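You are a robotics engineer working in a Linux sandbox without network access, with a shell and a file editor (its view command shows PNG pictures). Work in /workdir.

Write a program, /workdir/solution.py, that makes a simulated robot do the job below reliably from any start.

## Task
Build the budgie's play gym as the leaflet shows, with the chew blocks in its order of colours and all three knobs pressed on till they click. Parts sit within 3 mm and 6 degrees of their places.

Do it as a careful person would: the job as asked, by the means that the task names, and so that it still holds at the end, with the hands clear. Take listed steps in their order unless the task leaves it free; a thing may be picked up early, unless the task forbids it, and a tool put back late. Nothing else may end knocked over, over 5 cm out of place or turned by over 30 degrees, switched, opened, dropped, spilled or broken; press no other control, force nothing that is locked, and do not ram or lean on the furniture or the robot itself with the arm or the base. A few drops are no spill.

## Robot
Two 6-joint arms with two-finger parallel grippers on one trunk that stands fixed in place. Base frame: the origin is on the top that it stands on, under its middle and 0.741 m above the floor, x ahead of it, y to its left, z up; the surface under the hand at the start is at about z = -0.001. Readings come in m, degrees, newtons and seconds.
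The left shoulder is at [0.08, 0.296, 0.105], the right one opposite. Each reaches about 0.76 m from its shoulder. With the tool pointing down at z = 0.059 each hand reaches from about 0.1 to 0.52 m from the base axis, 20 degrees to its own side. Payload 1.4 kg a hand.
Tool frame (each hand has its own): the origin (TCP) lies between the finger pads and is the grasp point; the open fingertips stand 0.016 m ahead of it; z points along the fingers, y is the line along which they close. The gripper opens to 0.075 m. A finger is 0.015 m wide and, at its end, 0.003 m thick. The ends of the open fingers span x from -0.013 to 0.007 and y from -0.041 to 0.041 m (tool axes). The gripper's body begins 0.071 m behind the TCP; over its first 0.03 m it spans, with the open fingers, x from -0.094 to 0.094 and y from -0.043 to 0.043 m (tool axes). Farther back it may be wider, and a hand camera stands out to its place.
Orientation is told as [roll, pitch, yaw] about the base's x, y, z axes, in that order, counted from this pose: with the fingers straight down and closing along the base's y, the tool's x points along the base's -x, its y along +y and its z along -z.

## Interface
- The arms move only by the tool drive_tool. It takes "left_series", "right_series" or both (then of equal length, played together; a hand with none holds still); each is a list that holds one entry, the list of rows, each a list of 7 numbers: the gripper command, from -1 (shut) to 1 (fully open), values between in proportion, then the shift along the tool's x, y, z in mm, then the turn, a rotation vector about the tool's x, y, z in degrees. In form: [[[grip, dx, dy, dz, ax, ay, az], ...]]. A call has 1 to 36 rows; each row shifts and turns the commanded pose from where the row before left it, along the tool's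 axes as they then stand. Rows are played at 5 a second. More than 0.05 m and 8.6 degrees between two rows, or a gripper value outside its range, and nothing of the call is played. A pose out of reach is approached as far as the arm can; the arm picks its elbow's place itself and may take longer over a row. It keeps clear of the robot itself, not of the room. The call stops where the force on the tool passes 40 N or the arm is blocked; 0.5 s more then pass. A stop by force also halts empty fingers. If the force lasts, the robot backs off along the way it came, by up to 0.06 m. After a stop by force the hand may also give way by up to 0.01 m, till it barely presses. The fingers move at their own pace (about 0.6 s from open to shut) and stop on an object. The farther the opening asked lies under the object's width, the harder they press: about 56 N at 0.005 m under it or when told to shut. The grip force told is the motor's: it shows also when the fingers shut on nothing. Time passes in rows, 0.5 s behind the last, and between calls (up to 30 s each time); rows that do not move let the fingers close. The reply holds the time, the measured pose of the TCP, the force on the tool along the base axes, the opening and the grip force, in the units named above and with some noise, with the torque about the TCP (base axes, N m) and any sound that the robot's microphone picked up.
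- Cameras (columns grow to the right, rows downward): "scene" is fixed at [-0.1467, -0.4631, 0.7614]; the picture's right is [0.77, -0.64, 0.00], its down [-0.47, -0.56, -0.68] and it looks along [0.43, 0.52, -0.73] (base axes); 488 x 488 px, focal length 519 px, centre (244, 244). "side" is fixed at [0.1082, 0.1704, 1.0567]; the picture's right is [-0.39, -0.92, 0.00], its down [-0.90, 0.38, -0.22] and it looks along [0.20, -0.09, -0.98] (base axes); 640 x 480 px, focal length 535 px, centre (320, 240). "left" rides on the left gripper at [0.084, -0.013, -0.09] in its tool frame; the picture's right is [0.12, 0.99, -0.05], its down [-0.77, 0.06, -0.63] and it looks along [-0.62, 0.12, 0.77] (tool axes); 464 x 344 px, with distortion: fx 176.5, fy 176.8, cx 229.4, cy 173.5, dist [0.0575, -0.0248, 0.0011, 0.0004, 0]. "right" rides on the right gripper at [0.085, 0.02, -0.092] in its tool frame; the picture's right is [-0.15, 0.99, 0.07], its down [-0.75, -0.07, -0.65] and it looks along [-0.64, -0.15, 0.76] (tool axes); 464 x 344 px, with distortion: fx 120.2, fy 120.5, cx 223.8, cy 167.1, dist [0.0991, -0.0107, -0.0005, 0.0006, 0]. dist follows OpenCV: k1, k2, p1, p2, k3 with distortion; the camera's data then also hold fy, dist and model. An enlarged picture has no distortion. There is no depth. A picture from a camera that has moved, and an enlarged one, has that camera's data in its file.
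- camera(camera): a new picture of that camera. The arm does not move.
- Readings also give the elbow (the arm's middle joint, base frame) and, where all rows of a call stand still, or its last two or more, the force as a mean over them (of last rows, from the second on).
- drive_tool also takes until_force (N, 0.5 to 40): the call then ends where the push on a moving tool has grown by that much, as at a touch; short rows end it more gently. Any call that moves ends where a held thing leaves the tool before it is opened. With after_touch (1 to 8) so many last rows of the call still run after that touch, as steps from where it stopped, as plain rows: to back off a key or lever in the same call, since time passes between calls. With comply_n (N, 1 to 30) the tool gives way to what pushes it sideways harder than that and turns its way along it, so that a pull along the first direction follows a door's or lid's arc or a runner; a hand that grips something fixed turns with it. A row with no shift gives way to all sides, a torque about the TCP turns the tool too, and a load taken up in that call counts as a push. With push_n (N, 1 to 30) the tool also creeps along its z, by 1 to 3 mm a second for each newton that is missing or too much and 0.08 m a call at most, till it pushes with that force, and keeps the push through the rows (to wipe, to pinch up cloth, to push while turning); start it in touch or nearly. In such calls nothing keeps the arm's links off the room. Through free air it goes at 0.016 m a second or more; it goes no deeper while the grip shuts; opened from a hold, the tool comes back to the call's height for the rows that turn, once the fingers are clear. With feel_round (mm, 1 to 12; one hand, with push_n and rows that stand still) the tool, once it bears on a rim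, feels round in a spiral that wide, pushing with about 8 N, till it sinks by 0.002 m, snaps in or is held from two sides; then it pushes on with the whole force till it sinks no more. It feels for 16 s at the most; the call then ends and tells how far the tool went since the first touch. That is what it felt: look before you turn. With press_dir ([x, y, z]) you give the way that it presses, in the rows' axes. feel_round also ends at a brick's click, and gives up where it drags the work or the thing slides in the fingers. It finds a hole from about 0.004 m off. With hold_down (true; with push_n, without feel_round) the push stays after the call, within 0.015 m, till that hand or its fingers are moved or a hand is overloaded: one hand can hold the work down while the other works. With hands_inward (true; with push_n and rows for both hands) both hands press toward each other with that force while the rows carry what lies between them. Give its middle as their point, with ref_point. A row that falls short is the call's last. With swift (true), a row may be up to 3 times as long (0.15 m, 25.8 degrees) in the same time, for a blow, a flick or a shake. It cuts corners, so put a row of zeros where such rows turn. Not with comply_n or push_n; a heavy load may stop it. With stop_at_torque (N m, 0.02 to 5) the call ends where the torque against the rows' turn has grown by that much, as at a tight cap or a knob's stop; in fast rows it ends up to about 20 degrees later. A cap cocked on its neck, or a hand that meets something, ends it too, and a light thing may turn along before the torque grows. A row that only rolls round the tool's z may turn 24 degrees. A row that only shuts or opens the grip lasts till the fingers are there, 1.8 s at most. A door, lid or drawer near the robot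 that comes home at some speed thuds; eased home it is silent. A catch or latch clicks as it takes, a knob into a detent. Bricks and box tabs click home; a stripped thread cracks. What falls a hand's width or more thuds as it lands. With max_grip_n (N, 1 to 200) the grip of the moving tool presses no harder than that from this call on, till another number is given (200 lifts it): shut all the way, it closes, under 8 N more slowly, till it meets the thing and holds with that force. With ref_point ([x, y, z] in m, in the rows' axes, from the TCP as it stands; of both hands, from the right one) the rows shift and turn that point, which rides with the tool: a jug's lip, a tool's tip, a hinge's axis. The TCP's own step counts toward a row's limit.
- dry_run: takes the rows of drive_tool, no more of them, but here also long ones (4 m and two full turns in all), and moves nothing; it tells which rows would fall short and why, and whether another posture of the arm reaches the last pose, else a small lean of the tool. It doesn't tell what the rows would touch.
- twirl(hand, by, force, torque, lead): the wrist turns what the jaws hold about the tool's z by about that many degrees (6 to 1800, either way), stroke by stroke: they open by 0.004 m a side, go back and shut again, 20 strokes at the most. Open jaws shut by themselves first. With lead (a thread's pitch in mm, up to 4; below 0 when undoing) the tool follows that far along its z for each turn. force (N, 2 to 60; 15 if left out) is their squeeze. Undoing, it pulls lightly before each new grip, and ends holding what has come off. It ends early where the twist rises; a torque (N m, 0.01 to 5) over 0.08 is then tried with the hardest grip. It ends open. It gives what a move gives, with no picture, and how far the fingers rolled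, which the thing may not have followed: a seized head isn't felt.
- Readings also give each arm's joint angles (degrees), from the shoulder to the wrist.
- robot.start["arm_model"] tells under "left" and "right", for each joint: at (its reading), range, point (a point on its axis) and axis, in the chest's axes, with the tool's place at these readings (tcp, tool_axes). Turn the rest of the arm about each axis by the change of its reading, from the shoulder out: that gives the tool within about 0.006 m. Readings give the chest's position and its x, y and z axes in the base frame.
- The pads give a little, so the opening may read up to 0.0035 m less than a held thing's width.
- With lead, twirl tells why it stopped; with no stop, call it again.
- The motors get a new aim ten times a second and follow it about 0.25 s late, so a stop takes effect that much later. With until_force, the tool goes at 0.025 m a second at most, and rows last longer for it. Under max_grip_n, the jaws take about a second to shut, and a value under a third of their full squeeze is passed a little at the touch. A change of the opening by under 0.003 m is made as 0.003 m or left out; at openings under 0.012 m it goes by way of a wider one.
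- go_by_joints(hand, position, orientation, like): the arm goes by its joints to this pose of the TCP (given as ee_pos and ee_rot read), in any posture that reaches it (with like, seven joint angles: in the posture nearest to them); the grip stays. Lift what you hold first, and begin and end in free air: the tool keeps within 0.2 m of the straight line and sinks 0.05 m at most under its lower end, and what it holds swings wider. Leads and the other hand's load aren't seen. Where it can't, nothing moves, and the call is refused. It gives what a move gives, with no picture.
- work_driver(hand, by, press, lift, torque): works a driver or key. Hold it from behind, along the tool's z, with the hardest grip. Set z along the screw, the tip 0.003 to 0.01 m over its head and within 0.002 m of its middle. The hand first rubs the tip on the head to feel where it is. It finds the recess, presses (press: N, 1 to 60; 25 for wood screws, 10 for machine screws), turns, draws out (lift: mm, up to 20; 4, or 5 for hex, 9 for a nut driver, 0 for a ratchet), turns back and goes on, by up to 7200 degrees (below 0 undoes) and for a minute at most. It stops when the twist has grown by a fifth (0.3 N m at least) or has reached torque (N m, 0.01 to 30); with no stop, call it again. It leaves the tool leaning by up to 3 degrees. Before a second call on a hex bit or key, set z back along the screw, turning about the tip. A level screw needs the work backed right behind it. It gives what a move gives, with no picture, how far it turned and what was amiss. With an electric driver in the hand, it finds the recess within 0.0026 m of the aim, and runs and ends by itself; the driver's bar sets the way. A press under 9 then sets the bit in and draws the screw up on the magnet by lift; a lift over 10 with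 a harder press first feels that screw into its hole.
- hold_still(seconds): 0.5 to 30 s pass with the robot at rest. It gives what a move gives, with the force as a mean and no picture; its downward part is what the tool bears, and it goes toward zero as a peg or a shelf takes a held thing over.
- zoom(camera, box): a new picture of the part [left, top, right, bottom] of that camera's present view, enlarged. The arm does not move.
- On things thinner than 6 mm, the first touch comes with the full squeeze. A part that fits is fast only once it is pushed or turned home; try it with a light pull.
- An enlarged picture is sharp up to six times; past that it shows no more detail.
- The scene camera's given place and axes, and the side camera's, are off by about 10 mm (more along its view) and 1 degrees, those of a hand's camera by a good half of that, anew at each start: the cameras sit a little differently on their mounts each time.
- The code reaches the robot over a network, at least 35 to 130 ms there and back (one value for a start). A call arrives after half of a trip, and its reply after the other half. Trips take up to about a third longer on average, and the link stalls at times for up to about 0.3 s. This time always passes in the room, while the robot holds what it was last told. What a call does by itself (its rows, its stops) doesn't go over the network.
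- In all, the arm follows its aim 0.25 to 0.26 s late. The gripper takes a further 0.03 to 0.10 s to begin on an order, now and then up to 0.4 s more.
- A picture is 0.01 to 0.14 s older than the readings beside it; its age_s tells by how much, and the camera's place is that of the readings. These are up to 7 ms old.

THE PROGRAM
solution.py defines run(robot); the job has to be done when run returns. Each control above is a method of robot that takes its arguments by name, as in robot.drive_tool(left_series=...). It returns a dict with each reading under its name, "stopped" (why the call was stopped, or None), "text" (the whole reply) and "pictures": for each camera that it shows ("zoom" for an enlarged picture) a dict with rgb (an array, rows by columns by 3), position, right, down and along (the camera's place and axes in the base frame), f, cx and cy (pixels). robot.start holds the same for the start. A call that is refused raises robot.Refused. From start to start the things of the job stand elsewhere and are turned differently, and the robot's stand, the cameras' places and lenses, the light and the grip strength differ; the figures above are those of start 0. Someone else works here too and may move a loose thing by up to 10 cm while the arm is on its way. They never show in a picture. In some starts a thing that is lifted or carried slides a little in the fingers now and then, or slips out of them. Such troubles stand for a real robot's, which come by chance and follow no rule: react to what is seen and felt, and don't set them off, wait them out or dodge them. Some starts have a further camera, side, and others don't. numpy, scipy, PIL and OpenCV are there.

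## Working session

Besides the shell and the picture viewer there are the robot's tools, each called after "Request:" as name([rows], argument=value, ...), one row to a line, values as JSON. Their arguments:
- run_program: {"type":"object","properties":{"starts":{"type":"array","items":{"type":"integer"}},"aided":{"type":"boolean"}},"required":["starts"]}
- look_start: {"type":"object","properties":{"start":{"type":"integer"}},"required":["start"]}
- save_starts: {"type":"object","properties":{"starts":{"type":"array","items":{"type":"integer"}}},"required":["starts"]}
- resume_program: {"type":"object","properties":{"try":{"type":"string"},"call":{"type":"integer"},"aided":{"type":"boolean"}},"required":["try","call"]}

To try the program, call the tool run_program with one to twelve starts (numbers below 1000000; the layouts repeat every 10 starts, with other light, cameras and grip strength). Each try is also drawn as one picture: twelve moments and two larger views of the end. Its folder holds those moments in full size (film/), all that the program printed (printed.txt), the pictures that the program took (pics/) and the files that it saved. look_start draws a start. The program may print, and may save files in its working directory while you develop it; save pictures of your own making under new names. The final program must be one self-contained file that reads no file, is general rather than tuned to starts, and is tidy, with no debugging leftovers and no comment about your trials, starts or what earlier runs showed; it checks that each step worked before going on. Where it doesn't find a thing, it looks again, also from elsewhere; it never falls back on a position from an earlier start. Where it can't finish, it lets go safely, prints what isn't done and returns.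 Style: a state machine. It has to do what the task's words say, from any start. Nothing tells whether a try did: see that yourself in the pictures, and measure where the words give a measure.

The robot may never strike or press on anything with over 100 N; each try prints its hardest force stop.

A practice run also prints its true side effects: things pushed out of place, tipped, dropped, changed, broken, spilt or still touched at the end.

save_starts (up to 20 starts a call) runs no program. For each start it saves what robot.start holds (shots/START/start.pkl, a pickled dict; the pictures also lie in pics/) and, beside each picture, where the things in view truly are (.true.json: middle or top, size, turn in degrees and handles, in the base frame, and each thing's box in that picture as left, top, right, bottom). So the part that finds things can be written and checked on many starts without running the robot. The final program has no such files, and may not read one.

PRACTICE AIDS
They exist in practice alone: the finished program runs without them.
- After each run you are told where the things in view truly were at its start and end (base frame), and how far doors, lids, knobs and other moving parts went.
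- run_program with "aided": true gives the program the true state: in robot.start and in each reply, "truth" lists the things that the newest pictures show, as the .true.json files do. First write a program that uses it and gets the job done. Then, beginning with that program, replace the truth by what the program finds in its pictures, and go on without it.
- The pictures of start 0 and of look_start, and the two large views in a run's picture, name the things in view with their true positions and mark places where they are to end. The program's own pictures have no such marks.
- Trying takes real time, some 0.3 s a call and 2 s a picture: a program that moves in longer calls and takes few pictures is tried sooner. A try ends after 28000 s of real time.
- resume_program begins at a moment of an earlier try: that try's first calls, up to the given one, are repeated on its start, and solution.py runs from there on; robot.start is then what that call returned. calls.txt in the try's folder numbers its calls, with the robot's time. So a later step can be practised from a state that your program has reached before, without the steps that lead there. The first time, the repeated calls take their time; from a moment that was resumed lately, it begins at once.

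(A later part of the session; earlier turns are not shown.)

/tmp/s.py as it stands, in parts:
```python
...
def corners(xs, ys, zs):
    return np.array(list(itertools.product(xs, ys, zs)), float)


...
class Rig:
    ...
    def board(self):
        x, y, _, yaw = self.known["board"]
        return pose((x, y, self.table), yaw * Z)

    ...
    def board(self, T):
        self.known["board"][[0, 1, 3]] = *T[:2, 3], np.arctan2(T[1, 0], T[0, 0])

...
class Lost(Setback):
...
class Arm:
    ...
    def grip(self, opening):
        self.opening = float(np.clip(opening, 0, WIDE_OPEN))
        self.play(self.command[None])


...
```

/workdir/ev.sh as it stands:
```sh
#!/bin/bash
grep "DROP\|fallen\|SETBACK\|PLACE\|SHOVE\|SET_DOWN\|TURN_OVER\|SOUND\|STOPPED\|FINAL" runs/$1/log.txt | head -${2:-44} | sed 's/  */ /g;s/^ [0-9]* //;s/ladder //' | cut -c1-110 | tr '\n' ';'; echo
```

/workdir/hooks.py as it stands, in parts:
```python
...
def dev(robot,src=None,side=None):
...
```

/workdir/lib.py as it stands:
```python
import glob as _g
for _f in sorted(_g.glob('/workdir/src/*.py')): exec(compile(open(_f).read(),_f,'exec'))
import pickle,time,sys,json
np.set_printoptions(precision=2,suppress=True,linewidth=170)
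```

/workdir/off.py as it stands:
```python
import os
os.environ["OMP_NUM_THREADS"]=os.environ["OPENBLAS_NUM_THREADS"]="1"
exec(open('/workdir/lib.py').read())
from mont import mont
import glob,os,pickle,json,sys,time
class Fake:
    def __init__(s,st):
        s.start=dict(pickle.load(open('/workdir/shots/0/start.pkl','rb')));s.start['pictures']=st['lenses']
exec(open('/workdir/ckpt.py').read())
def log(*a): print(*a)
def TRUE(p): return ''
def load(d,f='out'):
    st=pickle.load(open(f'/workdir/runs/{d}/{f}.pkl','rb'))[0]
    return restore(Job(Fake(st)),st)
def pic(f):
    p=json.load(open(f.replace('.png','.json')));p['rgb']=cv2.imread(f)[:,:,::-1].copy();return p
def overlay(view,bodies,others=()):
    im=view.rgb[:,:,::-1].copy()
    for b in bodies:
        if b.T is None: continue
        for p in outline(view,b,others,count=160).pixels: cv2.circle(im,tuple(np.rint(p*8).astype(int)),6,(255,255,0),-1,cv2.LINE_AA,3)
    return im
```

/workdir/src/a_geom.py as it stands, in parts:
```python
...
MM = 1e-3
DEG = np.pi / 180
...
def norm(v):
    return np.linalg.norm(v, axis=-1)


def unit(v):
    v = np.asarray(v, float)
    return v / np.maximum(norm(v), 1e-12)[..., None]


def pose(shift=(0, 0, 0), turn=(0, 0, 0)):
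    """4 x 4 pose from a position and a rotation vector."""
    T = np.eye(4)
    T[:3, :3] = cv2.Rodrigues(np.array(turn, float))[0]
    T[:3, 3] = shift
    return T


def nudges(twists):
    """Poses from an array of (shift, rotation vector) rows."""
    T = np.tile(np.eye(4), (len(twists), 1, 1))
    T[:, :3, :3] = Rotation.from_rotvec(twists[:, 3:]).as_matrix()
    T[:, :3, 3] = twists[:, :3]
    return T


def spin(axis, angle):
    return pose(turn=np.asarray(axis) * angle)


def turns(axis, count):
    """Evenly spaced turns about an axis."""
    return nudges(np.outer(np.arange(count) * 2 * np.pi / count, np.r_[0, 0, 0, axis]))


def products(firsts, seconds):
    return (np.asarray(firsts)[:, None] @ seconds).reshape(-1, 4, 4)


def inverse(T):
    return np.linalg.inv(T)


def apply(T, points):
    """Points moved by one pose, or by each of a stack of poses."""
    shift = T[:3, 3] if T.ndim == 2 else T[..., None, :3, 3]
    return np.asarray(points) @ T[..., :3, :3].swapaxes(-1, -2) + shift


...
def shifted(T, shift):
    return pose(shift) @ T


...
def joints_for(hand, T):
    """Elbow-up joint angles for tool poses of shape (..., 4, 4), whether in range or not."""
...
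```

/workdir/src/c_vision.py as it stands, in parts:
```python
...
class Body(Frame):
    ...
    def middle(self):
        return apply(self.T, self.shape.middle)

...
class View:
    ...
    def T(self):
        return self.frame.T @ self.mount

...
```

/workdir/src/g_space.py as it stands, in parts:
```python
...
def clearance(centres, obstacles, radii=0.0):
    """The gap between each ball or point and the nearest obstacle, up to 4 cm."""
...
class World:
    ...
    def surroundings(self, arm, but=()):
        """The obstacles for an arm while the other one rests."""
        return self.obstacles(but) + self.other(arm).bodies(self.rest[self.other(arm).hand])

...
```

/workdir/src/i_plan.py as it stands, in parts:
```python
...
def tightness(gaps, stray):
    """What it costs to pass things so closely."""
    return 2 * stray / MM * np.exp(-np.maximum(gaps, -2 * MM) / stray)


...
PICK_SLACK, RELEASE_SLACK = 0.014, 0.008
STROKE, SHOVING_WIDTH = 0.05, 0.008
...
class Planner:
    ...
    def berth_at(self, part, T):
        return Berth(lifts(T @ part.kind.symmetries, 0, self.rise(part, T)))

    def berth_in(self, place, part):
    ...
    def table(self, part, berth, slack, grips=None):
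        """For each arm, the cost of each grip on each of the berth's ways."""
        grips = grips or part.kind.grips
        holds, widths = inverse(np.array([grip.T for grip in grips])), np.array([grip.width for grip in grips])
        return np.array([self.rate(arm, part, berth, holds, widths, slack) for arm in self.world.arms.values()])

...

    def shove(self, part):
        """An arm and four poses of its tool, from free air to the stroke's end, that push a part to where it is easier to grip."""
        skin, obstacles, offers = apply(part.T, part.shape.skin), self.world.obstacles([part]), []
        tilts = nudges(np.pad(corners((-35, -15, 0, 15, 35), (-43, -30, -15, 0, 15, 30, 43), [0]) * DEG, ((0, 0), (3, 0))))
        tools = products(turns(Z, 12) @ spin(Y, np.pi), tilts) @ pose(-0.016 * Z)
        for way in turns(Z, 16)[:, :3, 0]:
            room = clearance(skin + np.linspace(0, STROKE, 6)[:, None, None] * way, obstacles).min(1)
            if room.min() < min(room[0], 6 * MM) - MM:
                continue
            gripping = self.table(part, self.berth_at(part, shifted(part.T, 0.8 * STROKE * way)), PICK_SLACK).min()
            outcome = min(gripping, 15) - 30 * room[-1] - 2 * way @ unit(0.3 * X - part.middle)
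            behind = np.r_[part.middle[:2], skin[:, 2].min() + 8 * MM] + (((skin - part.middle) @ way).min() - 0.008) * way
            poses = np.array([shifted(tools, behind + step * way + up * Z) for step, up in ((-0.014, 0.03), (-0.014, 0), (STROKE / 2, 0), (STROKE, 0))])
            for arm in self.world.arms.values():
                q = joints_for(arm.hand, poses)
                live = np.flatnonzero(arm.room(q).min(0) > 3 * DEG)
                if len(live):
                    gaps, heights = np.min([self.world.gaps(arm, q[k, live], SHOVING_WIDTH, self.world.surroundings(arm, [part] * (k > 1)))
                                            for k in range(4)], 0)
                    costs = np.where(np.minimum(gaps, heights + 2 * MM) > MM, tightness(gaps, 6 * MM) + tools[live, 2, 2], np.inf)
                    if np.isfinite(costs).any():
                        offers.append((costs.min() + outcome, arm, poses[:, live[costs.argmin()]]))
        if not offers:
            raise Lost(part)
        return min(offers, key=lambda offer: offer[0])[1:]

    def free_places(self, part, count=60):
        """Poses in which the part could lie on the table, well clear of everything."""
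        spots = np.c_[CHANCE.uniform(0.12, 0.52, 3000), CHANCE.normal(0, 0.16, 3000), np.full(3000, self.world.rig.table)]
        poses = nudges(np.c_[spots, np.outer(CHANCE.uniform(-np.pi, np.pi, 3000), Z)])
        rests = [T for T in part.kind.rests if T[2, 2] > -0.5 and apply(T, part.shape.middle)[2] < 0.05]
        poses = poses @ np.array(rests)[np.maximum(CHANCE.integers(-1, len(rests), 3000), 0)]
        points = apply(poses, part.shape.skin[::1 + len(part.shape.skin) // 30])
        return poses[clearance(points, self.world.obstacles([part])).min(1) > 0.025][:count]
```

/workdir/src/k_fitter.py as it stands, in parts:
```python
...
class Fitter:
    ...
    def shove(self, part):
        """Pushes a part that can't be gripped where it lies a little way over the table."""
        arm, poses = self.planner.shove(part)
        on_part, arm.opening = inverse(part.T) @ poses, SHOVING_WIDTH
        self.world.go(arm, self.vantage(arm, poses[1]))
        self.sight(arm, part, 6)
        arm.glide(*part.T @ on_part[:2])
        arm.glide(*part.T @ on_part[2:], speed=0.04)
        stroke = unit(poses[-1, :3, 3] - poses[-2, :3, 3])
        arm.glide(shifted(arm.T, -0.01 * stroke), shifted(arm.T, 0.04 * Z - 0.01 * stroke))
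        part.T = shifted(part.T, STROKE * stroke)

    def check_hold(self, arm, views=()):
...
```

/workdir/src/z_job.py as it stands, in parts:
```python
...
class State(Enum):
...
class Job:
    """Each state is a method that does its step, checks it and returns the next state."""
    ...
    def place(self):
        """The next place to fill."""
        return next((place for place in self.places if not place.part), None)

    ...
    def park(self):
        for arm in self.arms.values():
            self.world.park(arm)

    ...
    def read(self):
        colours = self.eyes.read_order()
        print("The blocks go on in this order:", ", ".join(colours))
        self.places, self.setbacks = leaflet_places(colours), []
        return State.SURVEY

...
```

View /workdir/runs/052_start328/film/11_505s.png

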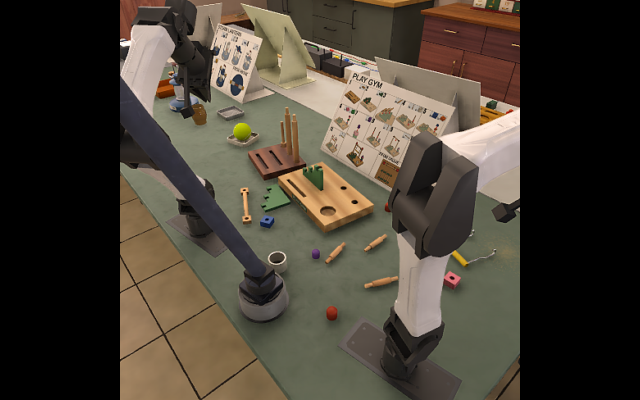

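```bash
cd /workdir && python3 - <<'EOF'
import re
p='src/i_plan.py';s=open(p).read()
a=s.index("    def shove(self, part):");b=s.index("    def free_places(")
new='''    def shove(self, part):
        """An arm and four poses of its tool, from free air to the stroke's end, that push a part to where it is easier to grip.
        If need be it pushes other loose parts along."""
        skin, obstacles, offers = apply(part.T, part.shape.skin), self.world.obstacles([part]), []
        loose = [thing for thing in obstacles if thing in self.world.parts and not thing.base]
        tilts = nudges(np.pad(corners((-35, -15, 0, 15, 35), (-43, -30, -15, 0, 15, 30, 43), [0]) * DEG, ((0, 0), (3, 0))))
        tools = products(turns(Z, 12) @ spin(Y, np.pi), tilts) @ pose(-0.016 * Z)
        for way in turns(Z, 16)[:, :3, 0]:
            track = skin + np.linspace(0, STROKE, 6)[:, None, None] * way
            room = clearance(track, self.world.obstacles([part, *loose])).min(1)
            if room.min() < min(room[0], 6 * MM) - MM:
                continue
            gripping = self.table(part, self.berth_at(part, shifted(part.T, 0.8 * STROKE * way)), PICK_SLACK).min()
            outcome = min(gripping, 15) - 30 * room[-1] + tightness(clearance(track[1:], loose).min(), 3 * MM) - 2 * way @ unit(0.3 * X - part.middle)
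            behind = np.r_[part.middle[:2], skin[:, 2].min() + 8 * MM] + (((skin - part.middle) @ way).min() - 0.008) * way
            stroke = np.array([behind + step * way + up * Z for step, up in ((-0.014, 0.03), (-0.014, 0), (STROKE / 2, 0), (STROKE, 0))])
            for aside, arm in itertools.product((0, 7, -7), self.world.arms.values()):
                poses = np.array([shifted(tools, point + aside * MM * np.cross(Z, way)) for point in stroke])
                q = joints_for(arm.hand, poses)
                live = np.flatnonzero(arm.room(q).min(0) > 3 * DEG)
                if len(live):
                    gaps, heights = np.min([self.world.gaps(arm, q[k, live], SHOVING_WIDTH, self.world.surroundings(arm, [part] * (k > 1)))
                                            for k in range(4)], 0)
                    costs = np.where(np.minimum(gaps, heights + 2 * MM) > MM, tightness(gaps, 6 * MM) + tools[live, 2, 2], np.inf)
                    if np.isfinite(costs).any():
                        offers.append((costs.min() + outcome + abs(aside) / 2, arm, poses[:, live[costs.argmin()]]))
        if not offers:
            raise Lost(part)
        return min(offers, key=lambda offer: offer[0])[1:]

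'''
open(p,'w').write(s[:a]+new+s[b:])
EOF
cat > sh2.py <<'EOF'
exec(open('off.py').read())
for d,ck,name in (('052_start326','ck578','rung'),('052_start326','ck488','rung'),('052_start328','ck338','ladder side')):
    job=load(d,ck);w=job.world
    part=min([p for p in w.parts if p.name==name and p.T is not None and not p.base],key=lambda p:norm(p.middle-w.board.middle))
    for k in range(5):
        t=time.time()
        plan=job.planner.plan(part,job.planner.berth_in(job.place,part),0)
        print(d,'plan',plan.cost,plan.stopover is not None,'at',apply(inverse(w.board.T),part.middle)*1e3)
        if np.isfinite(plan.cost): break
        try: arm,poses=job.planner.shove(part)
        except Lost: print('no offer');break
        way=unit(poses[-1,:3,3]-poses[-2,:3,3])
        print('  shove',arm.hand,w.board.T[:3,:3].T@way,apply(inverse(w.board.T),(poses[1]@pose(0.016*Z))[:3,3])*1e3,'%.1fs'%(time.time()-t))
        part.T=shifted(part.T,0.045*way)
EOF
python3 sh2.py; grep "STATE CHOOSE\|PLACE\|DROP" runs/052_start321/log.txt | tail -8; grep "STATE CHOOSE\|PLACE\|DROP" runs/052_start326/log.txt | head -24 | tail -12;  grep "STATE CHOOSE\|PLACE\|DROP" runs/052_start328/log.txt | head -9
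```

```text
052_start326 plan inf False at [150.4   -0.17   7.91]
no offer
052_start326 plan inf False at [153.76   0.92   8.97]
  shove right [ 0.12 -0.99  0.  ] [152.83  65.7   11.23] 1.5s
052_start326 plan inf False at [159.27 -43.74   8.98]
  shove right [0.27 0.96 0.  ] [ 148.95 -107.2    11.19] 1.7s
052_start326 plan 1.7004434116390925 False at [171.27  -0.37   9.01]
052_start328 plan inf False at [ -82.93 -133.3     2.6 ]
  shove left [ 1.   -0.05  0.  ] [-157.15 -129.52    5.44] 0.9s
052_start328 plan inf False at [ -37.99 -135.6     2.68]
  shove left [-1.    0.05 -0.  ] [  36.29 -139.4     5.81] 1.4s
052_start328 plan inf False at [ -82.93 -133.3     2.6 ]
  shove left [ 1.   -0.05  0.  ] [-157.15 -129.52    5.44] 1.0s
052_start328 plan inf False at [ -37.99 -135.6     2.68]
  shove left [-1.    0.05 -0.  ] [  36.29 -139.4     5.81] 1.3s
052_start328 plan inf False at [ -82.93 -133.3     2.6 ]
  shove left [ 1.   -0.05  0.  ] [-157.15 -129.52    5.44] 1.0s
1081 1335.0 STATE CHOOSE ck1081
1081 1335.0 PLACE swing right 9.2 
1142 1403.7 STATE CHOOSE ck1142
1174 1454.5 STATE CHOOSE ck1174
1174 1454.5 PLACE cup right 2.2 
1179 1466.8 STATE CHOOSE ck1179
1179 1466.8 PLACE cup right 2.8 
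1225 1515.0 STATE CHOOSE ck1225
 376  541.6 PLACE rung right 1.8 
 387  562.9 DROP rung board (150, 0) 0.05
 402  570.0 STATE CHOOSE ck402
 402  570.0 PLACE rung right 2.3 
 449  611.9 STATE CHOOSE ck449
 449  611.9 PLACE rung right 2.1 
 479  642.3 STATE CHOOSE ck479
 479  642.3 PLACE rung left inf 
 488  649.0 STATE CHOOSE ck488
 488  649.0 PLACE rung left inf 
 519  681.0 STATE CHOOSE ck519
 519  681.0 PLACE rung left inf 
 146  195.0 STATE CHOOSE ck146
 146  195.0 PLACE ladder side left 1.4 
 159  223.0 DROP ladder side board (-50, -90) 0.05
 175  244.1 STATE CHOOSE ck175
 175  244.1 PLACE ladder side left 4.9 
 206  278.8 STATE CHOOSE ck206
 206  278.8 PLACE ladder side left inf 
 223  304.1 STATE CHOOSE ck223
 223  304.1 PLACE ladder side left inf 
```

```bash
cd /workdir && sed -n 1,45p src/f_parts.py; sed -n 86,125p src/f_parts.py; grep -n "^def " src/a_geom.py
```

```text
# ---------------------------------------------------------------- the things on the table, and how they can be gripped

UPRIGHT = np.eye(4)
LEANS = (-33, -22, -11, 0, 10, 20, 30, 38, 45)
STEEP_LEANS = (-60, -45, 53, 62, 75)


@dataclass
class Grip:
    T: np.ndarray  # the tool's pose on the part
    width: float
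    cost: float


def pinches(scale, point, across, down, width, depth, leans=LEANS, cants=(0,), cost=0.0):
    """Grips that close along `across` on a point, with the fingertips `depth` farther down than it.
    They lean about the closing line; on a round rod they may also cant about the rod."""
    grips = []
    for lean, cant in itertools.product(np.multiply(leans, DEG), np.multiply(cants, DEG)):
        spare = depth * scale - 6 * abs(np.sin(lean)) - width / 2 * abs(np.sin(cant))
        overlap = np.clip(spare / max(np.cos(lean), 0.5), 3, 15)
        T = frame_from(np.multiply(point, scale * MM), across, down) @ spin(X, cant) @ spin(Y, -lean)
        awkward = cost + 0.8 * (lean - 10 * DEG) ** 2 + 8 * cant ** 2
        grips.append(Grip(T @ pose((-MM, 0, (overlap - 16) * MM)), width * scale * MM, awkward))
    return grips


class Kind:
    """What things of one kind share. Of the ways that it may rest on a level top, the first is the usual one;
    `patch` is the size in square millimetres that its colour shows in a picture, around the point `anchor`,
    `mark` is the piece of it that is looked for first, and `touches` are the grips that set it true once it is fitted."""

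    def __init__(self, scale, pieces, patch, symmetries=(UPRIGHT,), rests=(UPRIGHT,), grips=(), touches=(), anchor=None, mark=None):
        self.shape, self.mark, self.patch = Shape(pieces, scale), Shape(mark or pieces, scale), patch * MM ** 2
        self.symmetries, self.grips, self.touches = np.array(symmetries), sum(grips, []), sum(touches, [])
        self.anchor = self.shape.middle if anchor is None else np.multiply(anchor, scale * MM)
        self.rests = [shifted(T, -np.r_[apply(T, self.anchor)[:2], apply(T, self.shape.points)[:, 2].min()]) for T in rests]


def kit(s):
    """The kinds of things by name, at the scale s."""
    lying, over, all_round, ways = spin(X, np.pi / 2), spin(X, np.pi), turns(Z, 24), (1, -1)
    every_lean, high_leans = LEANS + STEEP_LEANS, (-60, -30, -15, 0, 10, 20, 30, 40, 50, 60, 75, 90)
    `seat` tells how it sits there, and `stall` is its seat on the rack. `missed_at` lists where it was expected and not seen."""

    def __init__(self, name, colour):
        super().__init__(name, None, colour=colour)
        self.kind, self.base, self.seat, self.stall, self.missed_at = None, None, None, None, []

    @property
    def home(self):
        return self.seat.parent.T @ self.seat.mean

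    @property
    def deviation(self):
        return offset(self.seat.relative(), self.seat.mean, self.shape.middle)

    @property
    def in_place(self):
        """Whether it sits where it belongs. The beam and the swing may sway a little with the posts."""
        allowed = np.array([3, 7 if self.name in ("beam", "swing") else 3, 3]) * MM
        return norm(self.deviation[:3] / allowed) < 1 and norm(self.deviation[3:]) < 6 * DEG

    @property
    def needs_truing(self):
        """Whether it is a block that has turned on its post, or the swing and has slid along its beam."""
        return self.name == "block" and abs(self.deviation[5]) > 4 * DEG or self.name == "swing" and abs(self.deviation[0]) > 1.7 * MM


# How loosely a part sits where it belongs.
PLAY = {"ladder side": leeway(0.4, (1.5, 0.2, 0.3)), "rung": leeway((0.6, 0.6, 2), 0.7), "block": leeway(0.5, (0.5, 0.5, 6)),
        "beam": leeway((1.5, 1.5, 0.5), (2, 0.3, 1)), "swing": leeway((3, 1, 0.7), (2, 0.5, 0.7), pose(HOOK_SEAT * MM * Z))}
SNUG = leeway((0.3, 0.3, 0.5), 0.6)
SLIDING = leeway((3, 1, 0.03), (2, 0.1, 0.7), pose(HOOK_SEAT * MM * Z))
BLOCK_COLOURS = ("blue", "orange", "green", "pink")
THINGS = ([("board", "wood"), ("rack", "rack"), ("leaflet", None), ("ball", "lime")]
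          + [("ladder side", "green")] * 2 + [("rung", "wood")] * 3 + [("swing post", "wood")] * 2 + [("red knob", "red")] * 2
          + [("block", colour) for colour in BLOCK_COLOURS]
          + [("chew post", "wood"), ("beam", "wood"), ("cup", "white"), ("purple knob", "purple"), ("swing", "yellow")])
27:def norm(v):
31:def unit(v):
36:def pose(shift=(0, 0, 0), turn=(0, 0, 0)):
44:def nudges(twists):
52:def spin(axis, angle):
56:def turns(axis, count):
61:def products(firsts, seconds):
65:def inverse(T):
69:def apply(T, points):
75:def rotvec(T):
79:def twist(T):
83:def between(start, end, shares):
88:def frame_from(origin, y, z):
94:def adjoint(T):
102:def spread(shift_mm, turn_deg):
107:def leeway(shift_mm, turn_deg, about=np.eye(4)):
112:def shifted(T, shift):
116:def levelled(T, z):
120:def offset(T, goal, point=np.zeros(3)):
125:def wrap(angle):
140:def axis_turns(axis, angles):
151:def arm_chain(hand, q):
170:def tool_pose(hand, q):
174:def joints_for(hand, T):
191:def joint_room(q):
196:def within_range(q):
201:def spare_reach(q):
205:def joint_torques(points, axes, where, force):
210:def leaning_on(hand, q, point, force):
216:def jacobian(hand, q, point):
222:def weight_torques(hand, q):
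```

```bash
cd /workdir && python3 - <<'EOF'
def rep(p,*pairs):
    s=open(p).read()
    for a,b in zip(pairs[::2],pairs[1::2]):
        assert s.count(a)==1,(p,a,s.count(a));s=s.replace(a,b)
    open(p,'w').write(s)
rep('src/f_parts.py','''`missed_at` lists where it was expected and not seen."""''','''`missed_at` lists where it was expected and not seen,
    and `stuck_at` where it could not be gripped."""''',
 'self.stall, self.missed_at = None, None, None, None, []','self.stall, self.missed_at, self.stuck_at = None, None, None, None, [], []')
rep('src/i_plan.py','''        for way in turns(Z, 16)[:, :3, 0]:
            track''','''        wall = min((self.world.board, self.world.rack), key=lambda thing: clearance(skin, [thing]).min())
        for way in unit((wall.T @ turns(Z, 16))[:, :3, 0] * [1, 1, 0]):
            track''',
'''            outcome = min(gripping, 15) - 30 * room[-1] + tightness(clearance(track[1:], loose).min(), 3 * MM) - 2 * way @ unit(0.3 * X - part.middle)
''','''            outcome = min(gripping, 15) - 30 * room[-1] - 2 * way @ unit(0.3 * X - part.middle) + tightness(clearance(track[1:], loose).min(), 3 * MM)
            outcome += 15 * sum(norm(part.middle + STROKE * way - spot) < 0.7 * STROKE for spot in part.stuck_at)
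''')
rep('src/k_fitter.py','''        part.T = shifted(part.T, STROKE * stroke)
''','''        part.stuck_at.append(part.middle)
        part.T = shifted(part.T, STROKE * stroke)
''')
EOF
cat ckpt.py; sed -i 's/        part.T=shifted(part.T,0.045\*way)/        part.stuck_at.append(part.middle);part.T=shifted(part.T,0.045*way)/; s/range(5)/range(7)/' sh2.py; python3 sh2.py
```

```text
def state(job):
    w=job.world;ix=w.things.index
    return dict(known=job.rig.known,sightings=job.rig.sightings,scale=w.scale,rest=w.rest,lenses=job.eyes.lenses,
        things=[(t.name,t.colour,t.T,None if t.base is None else ix(t.base),*([(t.seat.leeway,ix(t.seat.parent),t.seat.mean)] if t.seat else [])) for t in w.things],
        arms={h:{k:v for k,v in a.__dict__.items() if k not in('robot','rig','held','reply')} for h,a in job.arms.items()},
        job=dict(order=[p.colour for p in job.places if p.colour],placed=[ix(p.part) if p.part else None for p in job.places]))
def restore(job,st):
    job.rig.known=st['known'];job.rig.sightings=st['sightings'];job.world.rescale();w=job.world
    for t,(n,c,T,b,*more) in zip(w.things,st['things']):
        t.T=T;t.base=None if b is None else w.things[b]
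    for t,(n,c,T,b,*more) in zip(w.things,st['things']):
        if t.base: t.seat=Link(t,more[0][0],w.things[more[0][1]],more[0][2]) if more else Link(t,leeway((1.5,1.5,.5),1),t.base)
    for t in w.riders(w.rack): t.stall=t.seat
    for h,a in job.arms.items(): a.__dict__.update(st['arms'][h])
    job.eyes.lenses=st['lenses'];job.eyes.fixed=[c for c in FIXED_CAMERAS if c in st['lenses']];job.eyes.frames={c:Frame(None) for c in st['lenses']}
    job.eyes.rack_known=True;job.eyes.palettes={c:palette_of(p) for c,p in st['lenses'].items()};w.rest=st.get('rest',w.rest)
    job.places=leaflet_places(st['job']['order']);job.order=st['job']['order']
    for p,i in zip(job.places,st['job'].get('placed',())): p.part=None if i is None else w.things[i]
    return job
052_start326 plan inf False at [150.4   -0.17   7.91]
  shove right [ 0. -1.  0.] [157.4   64.03   9.81] 1.8s
052_start326 plan inf False at [150.4  -45.17   8.07]
  shove right [ 0. -1.  0.] [157.4   19.03   9.96] 2.2s
052_start326 plan inf False at [150.4  -90.17   8.23]
  shove right [ 0.71  0.71 -0.  ] [ 111.39 -129.17   10.57] 2.5s
052_start326 plan 2.71801288470254 False at [182.22 -58.35   8.06]
052_start326 plan inf False at [153.76   0.92   8.97]
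  shove right [ 0. -1. -0.] [153.76  65.98  11.23] 1.8s
052_start326 plan inf False at [153.76 -44.08   8.97]
  shove right [ 0. -1. -0.] [153.76  20.98  11.22] 2.1s
052_start326 plan inf False at [153.76 -89.08   8.96]
  shove right [0.71 0.71 0.  ] [ 114.67 -128.16   11.11] 2.5s
052_start326 plan 2.722671386983377 False at [185.58 -57.26   9.03]
052_start328 plan inf False at [ -82.93 -133.3     2.6 ]
  shove left [ 1. -0.  0.] [-156.87 -133.31    5.43] 1.0s
052_start328 plan inf False at [ -37.93 -133.3     2.69]
  shove left [ 1. -0.  0.] [-111.87 -133.31    5.52] 1.5s
052_start328 plan inf False at [   7.07 -133.3     2.78]
  shove left [ 1. -0.  0.] [ -66.87 -133.31    5.62] 1.5s
052_start328 plan 14.125970837546353 True at [  52.07 -133.3     2.87]
```

```bash
cd /workdir && cat >> drops.py <<'EOF'
def force_turn():
    _c=Job.choose;_t=Job.turn_over;done=[]
    def choose(self):
        r=_c(self)
        return State.TURN_OVER if r is State.PICK and self.place.name=='swing' and not done else r
    def turn_over(self):
        r=_t(self)
        if r is State.SURVEY: done.append(1)
        return r
    Job.choose=choose;Job.turn_over=turn_over
def stop_at(name):
    _c=Job.choose
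    def choose(self):
        if self.place and self.place.name==name:
            self.park();return State.DONE
        return _c(self)
    Job.choose=choose
EOF
grep "STATE CHOOSE\|PLACE swing" runs/052_start321/log.txt | grep -B1 "PLACE swing [lr]"
cat > solution.py <<'EOF'
exec(open('/workdir/lib.py').read());exec(open('/workdir/hooks.py').read());exec(open('/workdir/drops.py').read())
n=int(os.getcwd().split('start')[-1])
if n==321: force_turn()
if n==326: stop_at('chew post')
if n==328: stop_at('rung')
def run(robot): dev(robot,src=('052',{321:1081,326:488,328:223}))
EOF
```

```text
1063 1299.2 STATE CHOOSE ck1063
1063 1299.2 PLACE swing right 9.2 
1081 1335.0 STATE CHOOSE ck1081
1081 1335.0 PLACE swing right 9.2 
```

Request:
resume_program(try="052_start326", call=488, aided=true)

```text
start 326: the program ran to its end; ended at 770 s after 90 calls; force stops 0; side effects: none; picture: runs/053_start326/film.png
truly, at the start (base frame, m): play gym board middle [0.334, -0.186, 0.009], turned -96.0 degrees; swing post middle [0.447, 0.118, 0.099], turned 134.0 degrees; swing post middle [0.435, -0.005, 0.099], turned -57.0 degrees; top beam middle [0.1, -0.066, 0.0], turned 111.0 degrees; yellow swing middle [0.462, -0.593, 0.004], turned -132.0 degrees; ladder side middle [0.385, 0.062, 0.049], turned 84.0 degrees; ladder side middle [0.334, 0.067, 0.049], turned 84.0 degrees; ladder rung middle [0.257, -0.405, 0.001], turned -88.0 degrees; ladder rung middle [0.34, -0.456, 0.001], turned -84.0 degrees; ladder rung middle [0.355, -0.489, 0.001], turned -77.0 degrees; chew post middle [0.441, 0.057, 0.06], turned 123.0 degrees; orange chew block middle [0.647, -0.497, 0.003], turned -158.0 degrees; blue chew block middle [0.463, -0.139,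 0.003], turned 100.0 degrees; green chew block middle [0.182, -0.217, 0.003], turned 171.0 degrees; pink chew block middle [0.434, -0.428, 0.003], turned -130.0 degrees; treat cup middle [0.246, -0.522, 0.011], turned 18.0 degrees
truly, at the end (base frame, m): play gym board middle [0.334, -0.186, 0.009], turned -96.0 degrees; swing post middle [0.447, 0.118, 0.099], turned 134.0 degrees; swing post middle [0.435, -0.005, 0.099], turned -57.0 degrees; top beam middle [0.1, -0.066, 0.0], turned 111.0 degrees; yellow swing middle [0.462, -0.593, 0.004], turned -132.0 degrees; ladder side middle [0.275, -0.123, 0.056], turned -96.0 degrees; ladder side middle [0.336, -0.129, 0.056], turned -96.0 degrees; ladder rung middle [0.306, -0.126, 0.067], turned -96.0 degrees; ladder rung middle [0.301, -0.163, 0.092], turned -96.0 degrees; ladder rung middle [0.31, -0.089, 0.043], turned -96.0 degrees; chew post middle [0.441, 0.057, 0.06], turned 123.0 degrees; orange chew block middle [0.647, -0.497, 0.003], turned -158.0 degrees; blue chew block middle [0.463, -0.139, 0.003], turned 100.0 degrees; green chew block middle [0.182, -0.217, 0.003], turned 171.0 degrees; pink chew block middle [0.434, -0.428, 0.003], turned -130.0 degrees; treat cup middle [0.246, -0.522, 0.011], turned 18.0 degrees
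```

Request:
resume_program(try="052_start328", call=223, aided=true)

```text
start 328: the program ran to its end; ended at 468 s after 114 calls; force stops 0; side effects: none; picture: runs/054_start328/film.png
truly, at the start (base frame, m): play gym board middle [0.376, 0.131, 0.014], turned -109.0 degrees; swing post middle [0.477, 0.358, 0.098], turned -45.0 degrees; swing post middle [0.453, 0.305, 0.098], turned 82.0 degrees; top beam middle [0.202, 0.283, 0.005], turned -129.0 degrees; yellow swing middle [0.43, -0.293, 0.009], turned -119.0 degrees; ladder side middle [0.429, 0.38, 0.052], turned 65.0 degrees; ladder side middle [0.385, 0.4, 0.052], turned 65.0 degrees; ladder rung middle [0.21, -0.039, 0.006], turned -87.0 degrees; ladder rung middle [0.302, -0.099, 0.006], turned -99.0 degrees; ladder rung middle [0.201, -0.177, 0.006], turned -124.0 degrees; chew post middle [0.502, 0.411, 0.062], turned -128.0 degrees; orange chew block middle [0.544, -0.131, 0.008], turned 16.0 degrees; blue chew block middle [0.189, 0.178, 0.008], turned 110.0 degrees; green chew block middle [0.295, -0.202, 0.008], turned -179.0 degrees; pink chew block middle [0.303, -0.3, 0.008], turned -96.0 degrees; treat cup middle [0.091, 0.045, 0.016], turned 130.0 degrees
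truly, at the end (base frame, m): play gym board middle [0.376, 0.131, 0.014], turned -109.0 degrees; swing post middle [0.477, 0.358, 0.098], turned -45.0 degrees; swing post middle [0.453, 0.305, 0.098], turned 82.0 degrees; top beam middle [0.202, 0.283, 0.005], turned -129.0 degrees; yellow swing middle [0.43, -0.293, 0.009], turned -119.0 degrees; ladder side middle [0.39, 0.183, 0.058], turned -109.0 degrees; ladder side middle [0.335, 0.202, 0.058], turned -109.0 degrees; ladder rung middle [0.21, -0.039, 0.006], turned -87.0 degrees; ladder rung middle [0.302, -0.099, 0.006], turned -99.0 degrees; ladder rung middle [0.201, -0.177, 0.006], turned -124.0 degrees; chew post middle [0.502, 0.411, 0.062], turned -128.0 degrees; orange chew block middle [0.544, -0.131, 0.008], turned 16.0 degrees; blue chew block middle [0.186, 0.177, 0.008], turned 108.0 degrees; green chew block middle [0.295, -0.202, 0.008], turned -179.0 degrees; pink chew block middle [0.303, -0.3, 0.008], turned -96.0 degrees; treat cup middle [0.091, 0.045, 0.016], turned 130.0 degrees
```

Request:
resume_program(try="052_start321", call=1081, aided=true)

```text
start 321: the program ran to its end; ended at 1614 s after 203 calls; force stops 0; side effects: none; picture: runs/055_start321/film.png
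truly, at the start (base frame, m): play gym board middle [0.39, -0.235, 0.013], turned -69.0 degrees; swing post middle [0.438, 0.143, 0.095], turned 66.0 degrees; swing post middle [0.468, 0.034, 0.095], turned -122.0 degrees; top beam middle [0.144, -0.107, 0.004], turned -23.0 degrees; yellow swing middle [0.548, -0.481, 0.008], turned -52.0 degrees; ladder side middle [0.403, 0.075, 0.05], turned 105.0 degrees; ladder side middle [0.358, 0.062, 0.05], turned 105.0 degrees; ladder rung middle [0.252, -0.38, 0.005], turned -85.0 degrees; ladder rung middle [0.341, -0.453, 0.005], turned -58.0 degrees; ladder rung middle [0.414, -0.547, 0.005], turned -37.0 degrees; chew post middle [0.453, 0.088, 0.059], turned 86.0 degrees; orange chew block middle [0.546, -0.305, 0.007], turned -128.0 degrees; blue chew block middle [0.208, -0.582, 0.007], turned -78.0 degrees; green chew block middle [0.535, -0.372, 0.007], turned -72.0 degrees; pink chew block middle [0.189, -0.334, 0.007], turned 160.0 degrees; treat cup middle [0.406, -0.709, 0.015], turned -165.0 degrees
truly, at the end (base frame, m): play gym board middle [0.39, -0.236, 0.013], turned -69.0 degrees; swing post middle [0.401, -0.115, 0.098], turned 30.0 degrees; swing post middle [0.449, -0.238, 0.098], turned -3.0 degrees; top beam middle [0.425, -0.176, 0.173], turned -69.0 degrees; yellow swing middle [0.426, -0.176, 0.135], turned -69.0 degrees; ladder side middle [0.315, -0.21, 0.055], turned -69.0 degrees; ladder side middle [0.367, -0.189, 0.055], turned -68.0 degrees; ladder rung middle [0.353, -0.231, 0.088], turned -68.0 degrees; ladder rung middle [0.341, -0.2, 0.066], turned -68.0 degrees; ladder rung middle [0.329, -0.168, 0.043], turned -68.0 degrees; chew post middle [0.463, -0.308, 0.063],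 turned 107.0 degrees; orange chew block middle [0.463, -0.308, 0.049], turned -159.0 degrees; blue chew block middle [0.463, -0.307, 0.065], turned 22.0 degrees; green chew block middle [0.463, -0.308, 0.082], turned -69.0 degrees; pink chew block middle [0.463, -0.307, 0.099], turned -159.0 degrees; treat cup middle [0.384, -0.331, 0.032], turned -109.0 degrees
INSPECT: the cup is no longer in its place
Built, but not seen to sit true: beam
```

```bash
cd /workdir && for d in 053_start326 054_start328 055_start321; do ./ev.sh $d; done; grep -n -A22 "STATE INSPECT" runs/055_start321/log.txt | cut -c1-170 | head -60; cat src/j_gauge.py
```

```text
0.0 PLACE rung left inf ;0.0 STATE SHOVE ;669.0 PLACE rung left inf ;669.0 STATE SHOVE ;688.3 PLACE rung left inf ;688.3 STATE SHOVE ;705.6 PLACE rung left inf ;705.6 STATE SHOVE ;726.7 PLACE rung right 6.6 ;
0.0 PLACE side left inf ;0.0 STATE SHOVE ;336.7 PLACE side left inf ;336.7 STATE SHOVE ;369.2 PLACE side left 65.0 stopover;387.1 STATE SET_DOWN ;399.6 PLACE side left 13.8 stopover;410.3 STATE SET_DOWN ;426.0 PLACE side left 1.2 ;
1081 0.0 PLACE swing right 9.2 ;1081 0.0 STATE TURN_OVER ;1115 1392.1 PLACE swing left 13.4 stopover;1122 1402.8 STATE SET_DOWN ;1129 1415.7 PLACE swing right 9.0 ;1202 1503.6 SETBACK the cup is no longer in its place;1215 1520.5 PLACE cup right 3.7 ;1284 1614.2 FINAL side 0.2/0 side 0.2/0 rung 0.2/0 rung 1.0/0 rung 1.0/0 post 0.4/0 cup 0.3/0 lock 0.4/1 lock ;
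175:1186 1477.9 STATE INSPECT 
176-1190 1487.5   second scene False 2070 0.80 0.3
177-1190 1487.5   fit 148 group bo88 si75 si74 ru79 ru83 ru79 po87 po90 kn91 kn84 bl70 bl69 bl64 bl78 po0 be69 cu31 kn57 sw68
178-1190 1487.5   agree 8 0.76 0.77
179-1190 1487.5   fit 149 group bo88 si75 si74 ru80 ru82 ru79 po87 po89 kn89 kn85 bl69 bl68 bl66 bl79 po0 be69 cu31 kn56 sw68
180-1194 1493.7   second scene False 2042 0.83 0.2
181-1194 1493.7   fit 150 group bo94 si89 si83 ru0 ru83 ru83 po90 po0 kn0 kn92 bl85 bl87 bl87 bl89 po0 be81 cu32 kn95 sw67
182-1194 1493.7   agree 8 0.79 0.82
183-1194 1493.7   fit 151 group bo93 si90 si82 ru0 ru83 ru83 po90 po0 kn0 kn92 bl85 bl87 bl88 bl89 po0 be80 cu29 kn95 sw69
184-1198 1498.8   second scene False 2067 0.84 0.1
185-1198 1498.8   fit 152 group bo84 si87 si84 ru0 ru87 ru83 po91 po0 kn0 kn91 bl83 bl82 bl87 bl88 po0 be76 cu28 kn95 sw73
186-1198 1498.8   agree 8 0.73 0.79
187-1198 1498.8   fit 153 group bo84 si87 si84 ru0 ru86 ru83 po92 po0 kn0 kn91 bl83 bl82 bl87 bl88 po0 be77 cu24 kn95 sw72
188-1202 1503.6   second scene False 2068 0.84 0.0
189-1202 1503.6   fit 154 group bo92 si83 si82 ru71 ru80 ru74 po88 po0 kn0 kn94 bl85 bl87 bl83 bl85 po0 be75 cu36 kn96 sw73
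190-1202 1503.6   agree 8 0.77 0.79
191-1202 1503.6   fit 155 group bo92 si83 si82 ru71 ru80 ru74 po88 po0 kn0 kn94 bl85 bl86 bl83 bl85 po0 be76 cu34 kn96 sw73
192-1202 1503.6 GONE cup
193-1202 1503.6 SETBACK the cup is no longer in its place
194-1202 1503.6 STATE RECOVER 
195-1204 1509.1 STATE SURVEY 
196-1208 1512.7   fit 171 identify ma46
197-1208 1512.7   fit 172 identify ma47
--
253:1259 1566.6 STATE INSPECT 
254-1263 1572.2   second scene False 2128 0.81 0.2
255-1263 1572.2   fit 236 group bo87 si73 si73 ru82 ru81 ru80 po87 po88 kn92 kn88 bl77 bl72 bl80 bl82 po0 be61 cu93 kn81 sw68
256-1263 1572.2   agree 8 0.79 0.81
257-1263 1572.2   fit 237 group bo87 si73 si73 ru80 ru81 ru80 po86 po82 kn92 kn88 bl76 bl72 bl78 bl83 po0 be61 cu93 kn80 sw68
258-1267 1582.4   second scene False 1868 0.89 0.2
259-1267 1582.4   fit 238 group bo89 si79 si76 ru66 ru87 ru78 po93 po77 kn0 kn90 bl88 bl86 bl89 bl92 po0 be82 cu92 kn95 sw66
260-1267 1582.4   agree 8 0.86 0.87
261-1267 1582.4   fit 239 group bo90 si80 si76 ru55 ru86 ru78 po92 po77 kn0 kn90 bl83 bl83 bl88 bl92 po0 be82 cu92 kn95 sw74
262-1271 1587.8   second scene False 1867 0.91 0.1
263-1271 1587.8   fit 240 group bo88 si80 si77 ru53 ru83 ru63 po94 po41 kn0 kn90 bl78 bl83 bl85 bl93 po0 be82 cu93 kn95 sw65
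264-1271 1587.8   agree 8 0.83 0.86
265-1271 1587.8   fit 241 group bo86 si79 si76 ru52 ru84 ru63 po94 po41 kn0 kn90 bl78 bl82 bl86 bl93 po0 be82 cu93 kn95 sw65
266-1275 1595.0   second scene False 1878 0.92 0.1
267-1275 1595.0   fit 242 group bo89 si85 si81 ru0 ru85 ru65 po90 po82 kn0 kn92 bl82 bl85 bl87 bl89 po0 be80 cu97 kn94 sw74
268-1275 1595.0   agree 8 0.87 0.88
269-1275 1595.0   fit 243 group bo89 si85 si81 ru0 ru85 ru65 po90 po82 kn0 kn92 bl82 bl85 bl87 bl89 po0 be80 cu97 kn94 sw74
270-1279 1602.0   second scene False 1790 0.91 0.1
271-1279 1602.0   fit 244 group bo94 si78 si84 ru0 ru86 ru0 po92 po0 kn0 kn95 bl85 bl83 bl82 bl85 po0 be89 cu96 kn97 sw70
272-1279 1602.0   agree 8 0.90 0.90
273-1279 1602.0   fit 245 group bo94 si77 si84 ru0 ru84 ru0 po92 po0 kn0 kn95 bl85 bl84 bl82 bl85 po0 be89 cu96 kn97 sw71
274-1279 1602.0   examined [ 0.01 -0.04 -0.25  0.06  0.05  0.25] [-0.08  0.41  0.08  0.09 -0.04 -0.8 ] [ 0.27  0.39 -0.1   0.04  0.02  0.09] [ 0.69 -0.17  0.01  0.37 -0.3
275-1283 1608.2   second scene False 1752 0.87 0.2


# ---------------------------------------------------------------- measuring at close range

def arrange(poses):
    for frame, T in poses.items():
        frame.T = T


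def grip_link(arm):
    """How a held part may sit: it can slide and swivel between the pads, and a bar can also roll."""
    room = leeway((1.2, 0.3, 1.2), (0.35, 1.5, 0.35), inverse(arm.hold))
    roll = np.r_[0, 0, 0, X] * 3 * DEG * (arm.held.name in ("beam", "swing"))
    slid = twist(inverse(arm.T) @ arm.held.T @ inverse(arm.first_hold)) * [1, 0, 1, 0, 1, 0]
    return Link(arm.held, np.linalg.cholesky(room @ room.T + np.outer(roll, roll)), mean=arm.T @ pose(slid[:3], slid[3:]) @ arm.first_hold)


def trace_swing(swing, views, others, reach):
    """Seeks the swing step by step along its beam, since a fit takes hold of its thin wires only from close by."""
    pairs, start, found = [(view, swing) for view in views], swing.T, []
    for slide in np.arange(-reach, reach + 1, 1.5):
        swing.T = start @ pose(slide * MM * X)
        found.append((Fit(pairs, [Link(swing, PLAY["swing"])], others, (0.2, 0)).share(swing) - abs(slide) / 500, swing.T))
    swing.T = max(found, key=lambda entry: entry[0])[1]


SIGHTED = {"ladder side": 0.42, "swing": 0.46}  # a plate seen edge-on and shiny wire show less of their outlines than other parts


class Gauge:
    """Measures with a hand's camera. The tool's pose counts as exact, so things end where they lie as seen from it."""

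    def __init__(self, eyes):
        self.eyes, self.world = eyes, eyes.world

    def loose(self, arm, part, off):
        """Measures a part that lies by itself, about `off` millimetres from where it is thought to be."""
        view, others = self.eyes.snap(arm.hand, part.box, (10 + 2 * off) * MM), self.world.standing()
        level = level_frame(part, part.middle)
        turn = 1 if abs(part.T[2, 2]) < 0.9 or len(part.kind.symmetries) < 24 else 0.01
        expected, best, tilt = part.T, (0, part.T), 3 * self.world.propped(part)
        for off in (off, off, 1.5 * off):
            search([(view, part)], part, [expected], leeway((off, off, off / 3), (tilt, tilt, off * turn), level), others)
            share = Fit([(view, part)], [Link(part, leeway(2, (0.4 + tilt, 0.4 + tilt, 2 * turn), level))], others).share(part)
            best = max(best, (share, part.T), key=lambda entry: entry[0])
            if share > 0.7:
                break
        part.T = best[1]
        return best[0] > SIGHTED.get(part.name, 0.55)

    def hold(self, arm, views=()):
        """Measures how the part sits in the fingers, even if it has slid, in the given views or a new one."""
        part, others, best = arm.held, self.world.standing(), (0.5, None)
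        pairs = [(view, part) for view in views or [self.eyes.snap(arm.hand, part.box, 0.02)]]
        rolls = (0, 6, -6, 12, -12, 18, -18) if part.name == "swing" else (0,)
        for slide, swivel, roll in (*((0, 0, roll) for roll in rolls), (2, 3, 0), (5, 10, 0), (10, 25, 0)):
            part.T = arm.T @ arm.hold @ spin(X, roll * DEG)
            if slide:
                search(pairs, part, [part.T], leeway((slide, 0, slide), (0, swivel, 0), inverse(arm.hold)), others)
            share = Fit(pairs, [grip_link(arm)], others).share(part)
            best = max(best, (share - slide ** 0.5 / 20 - abs(roll) / 300, part.T), key=lambda entry: entry[0])
            if best[0] > 0.8:
                break
        if best[1] is not None:
            arm.hold = inverse(arm.T) @ best[1]
        part.T = arm.T @ arm.hold
        return best[1] is not None

    def second_views(self, points):
        """Close pictures of points over the board by those fixed cameras that can see them, each with its camera's link."""
        world, eyes, board = self.world, self.eyes, self.world.board
        blockers = [body for arm in world.arms.values() for body in arm.bodies()] + FIXTURES
        for camera in eyes.fixed:
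            if camera not in world.rig.sightings or hidden_by(blockers, eyes.fixed_pose(camera)[:3, 3], points).mean() > 0.6:
                continue
            for again in (False, True):
                if again:
                    eyes.follow_board(camera)
                view, group = eyes.snap(camera, points, 0.04), (board, *world.riders(board))
                view.frame.T = stand = board.T @ inverse(world.rig.board) @ view.frame.T
                link = Link(view.frame, leeway(2, 0.3, level_frame(view.frame, points.mean(0))), board)
                fit = Fit([(view, body) for body in group], [link], world.standing(), (1, 0.3, 0))
                slide = norm(np.cross(offset(view.frame.T, stand, apply(inverse(stand), points.mean(0)))[:3], view.T[:3, 2]))
                view.frame.T = stand
                log('  second',camera,again,len(fit.hits(*group)),'%.2f %.1f'%(fit.agreement(view.frame,*group),slide*1e3))
                if fit.agreement(view.frame, *group) > 0.5 and (again or slide < 2 * MM):
                    yield view, link
                    break

    def group(self, arm, base, points, off=0, unsure=None):
        """Measures the board or the rack, all that it carries and the part in the hand, most closely near the points.
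        The base may be `off` millimetres away and is sought farther while it fits badly.
        The part `unsure` may sit farther from its seat than usual."""
        world, held = self.world, [arm.held] if arm.held else []
        views = [self.eyes.snap(arm.hand, base.box, 0.02), self.eyes.snap(arm.hand, points, 0.015)]
        riders, level, others = world.riders(base), level_frame(base, points.mean(0)), world.standing() + held
        second = dict(self.second_views(points) if base is world.board else ())
        pairs = list(itertools.product([*views, *second], (base, *riders, *held)))
        start, results = {body: body.T for body in (base, *riders)} | {part: arm.T @ arm.hold for part in held}, []
        for off in (off, off + 4, 14):
            arrange(start)
            if off:
                room = leeway((off, off, max(2, off / 2)), (max(0.7, off / 8), max(0.7, off / 8), min(off / 3, 3)), level)
                search([(views[0], body) for body in (base, *riders)], base, [base.T], room, others, 300)
                arrange({link.frame: base.T @ link.mean for link in second.values()})
            if unsure:
                search([(view, unsure) for view in views], unsure, [unsure.T], 1.5 * unsure.seat.leeway, others)
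            links = [Link(base, leeway((3, 3, 2), 1, level), mean=levelled(base.T, world.rig.table))]
            links += [*(part.seat for part in riders), *(grip_link(arm) for _ in held), *second.values()]
            fit = Fit(pairs, links, others, (0.6, 0.3, 0.1, 0))
            merit = fit.share(base, *riders, *held) - 3 * norm(offset(base.T, start[base], level[:3, 3])[:3])
            results.append((merit, fit, {link.frame: link.frame.T for link in links}))
            log('  agree %d %.2f %.2f'%(off,self.agreement(fit, arm, base),merit))
            if self.agreement(fit, arm, base) > 0.64:
                break
        _, fit, poses = max(results, key=lambda result: result[0])
        arrange(poses)
        for swing in (part for part in riders if part.name == "swing"):
            trace_swing(swing, [*views, *second], others, 21 if swing is unsure else 9)
            fit = Fit(pairs, fit.links, others, (0.1, 0))
        if arm.held:
            arm.hold = inverse(arm.T) @ arm.held.T
        return fit

    def agreement(self, fit, arm, base):
        """How well the base and its riders fit in all views, or in the hand's alone if that is worse."""
        group = (base, *self.world.riders(base))
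        return min(fit.share(*group), fit.agreement(self.eyes.frames[arm.hand], *group))

    def examine(self, base, points):
        """Takes a camera to where it sees points on the board or the rack, and measures there."""
        return self.group(self.world.arms[self.eyes.face(points)], base, points, 8)

    def missing(self, base):
        """Looks the board or the rack over from several sides, and returns those of it and its riders that aren't there."""
        group = [base, *self.world.riders(base)]
        points, best = np.array([body.middle for body in group] + [*base.box]), {}
        for _ in range(4):
            fit = self.examine(base, points)
            best |= {body: max(fit.share(body), best.get(body, 0)) for body in group if len(fit.hits(body)) > 40}
            unseen = [body.box for body in group if best.get(body, 0) < 0.6]
            if not unseen:
                break
            points = np.vstack(unseen)
        return [body for body, share in best.items() if share < (0.6 if body is base else 0.45)]

    def on_seat(self, part, base, seat, arm=None):
        """Whether a part is seen at a seat on the board or the rack, by the given arm from where it is or else from elsewhere.
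        If so, it rides there from now on. If not, it is lost."""
        part.base, part.seat, best = base, seat, 0
        try:
            for look in range(3):
                part.T, far = part.home, look > 0 or arm is None
                viewer = self.world.arms[self.eyes.face(part.box)] if far else arm
                share = self.group(viewer, base, part.box, 5 * far, part if far else None).share(part)
                log('  sits %.2f'%share,part.deviation/spread(1,1),TRUE(part))
                best = max(best, share)
                if share > 0.6 and part.in_place:
                    break
        finally:
            if best <= 0.58:
                part.T, part.base, part.seat = None, None, None
        return part.T is not None
```

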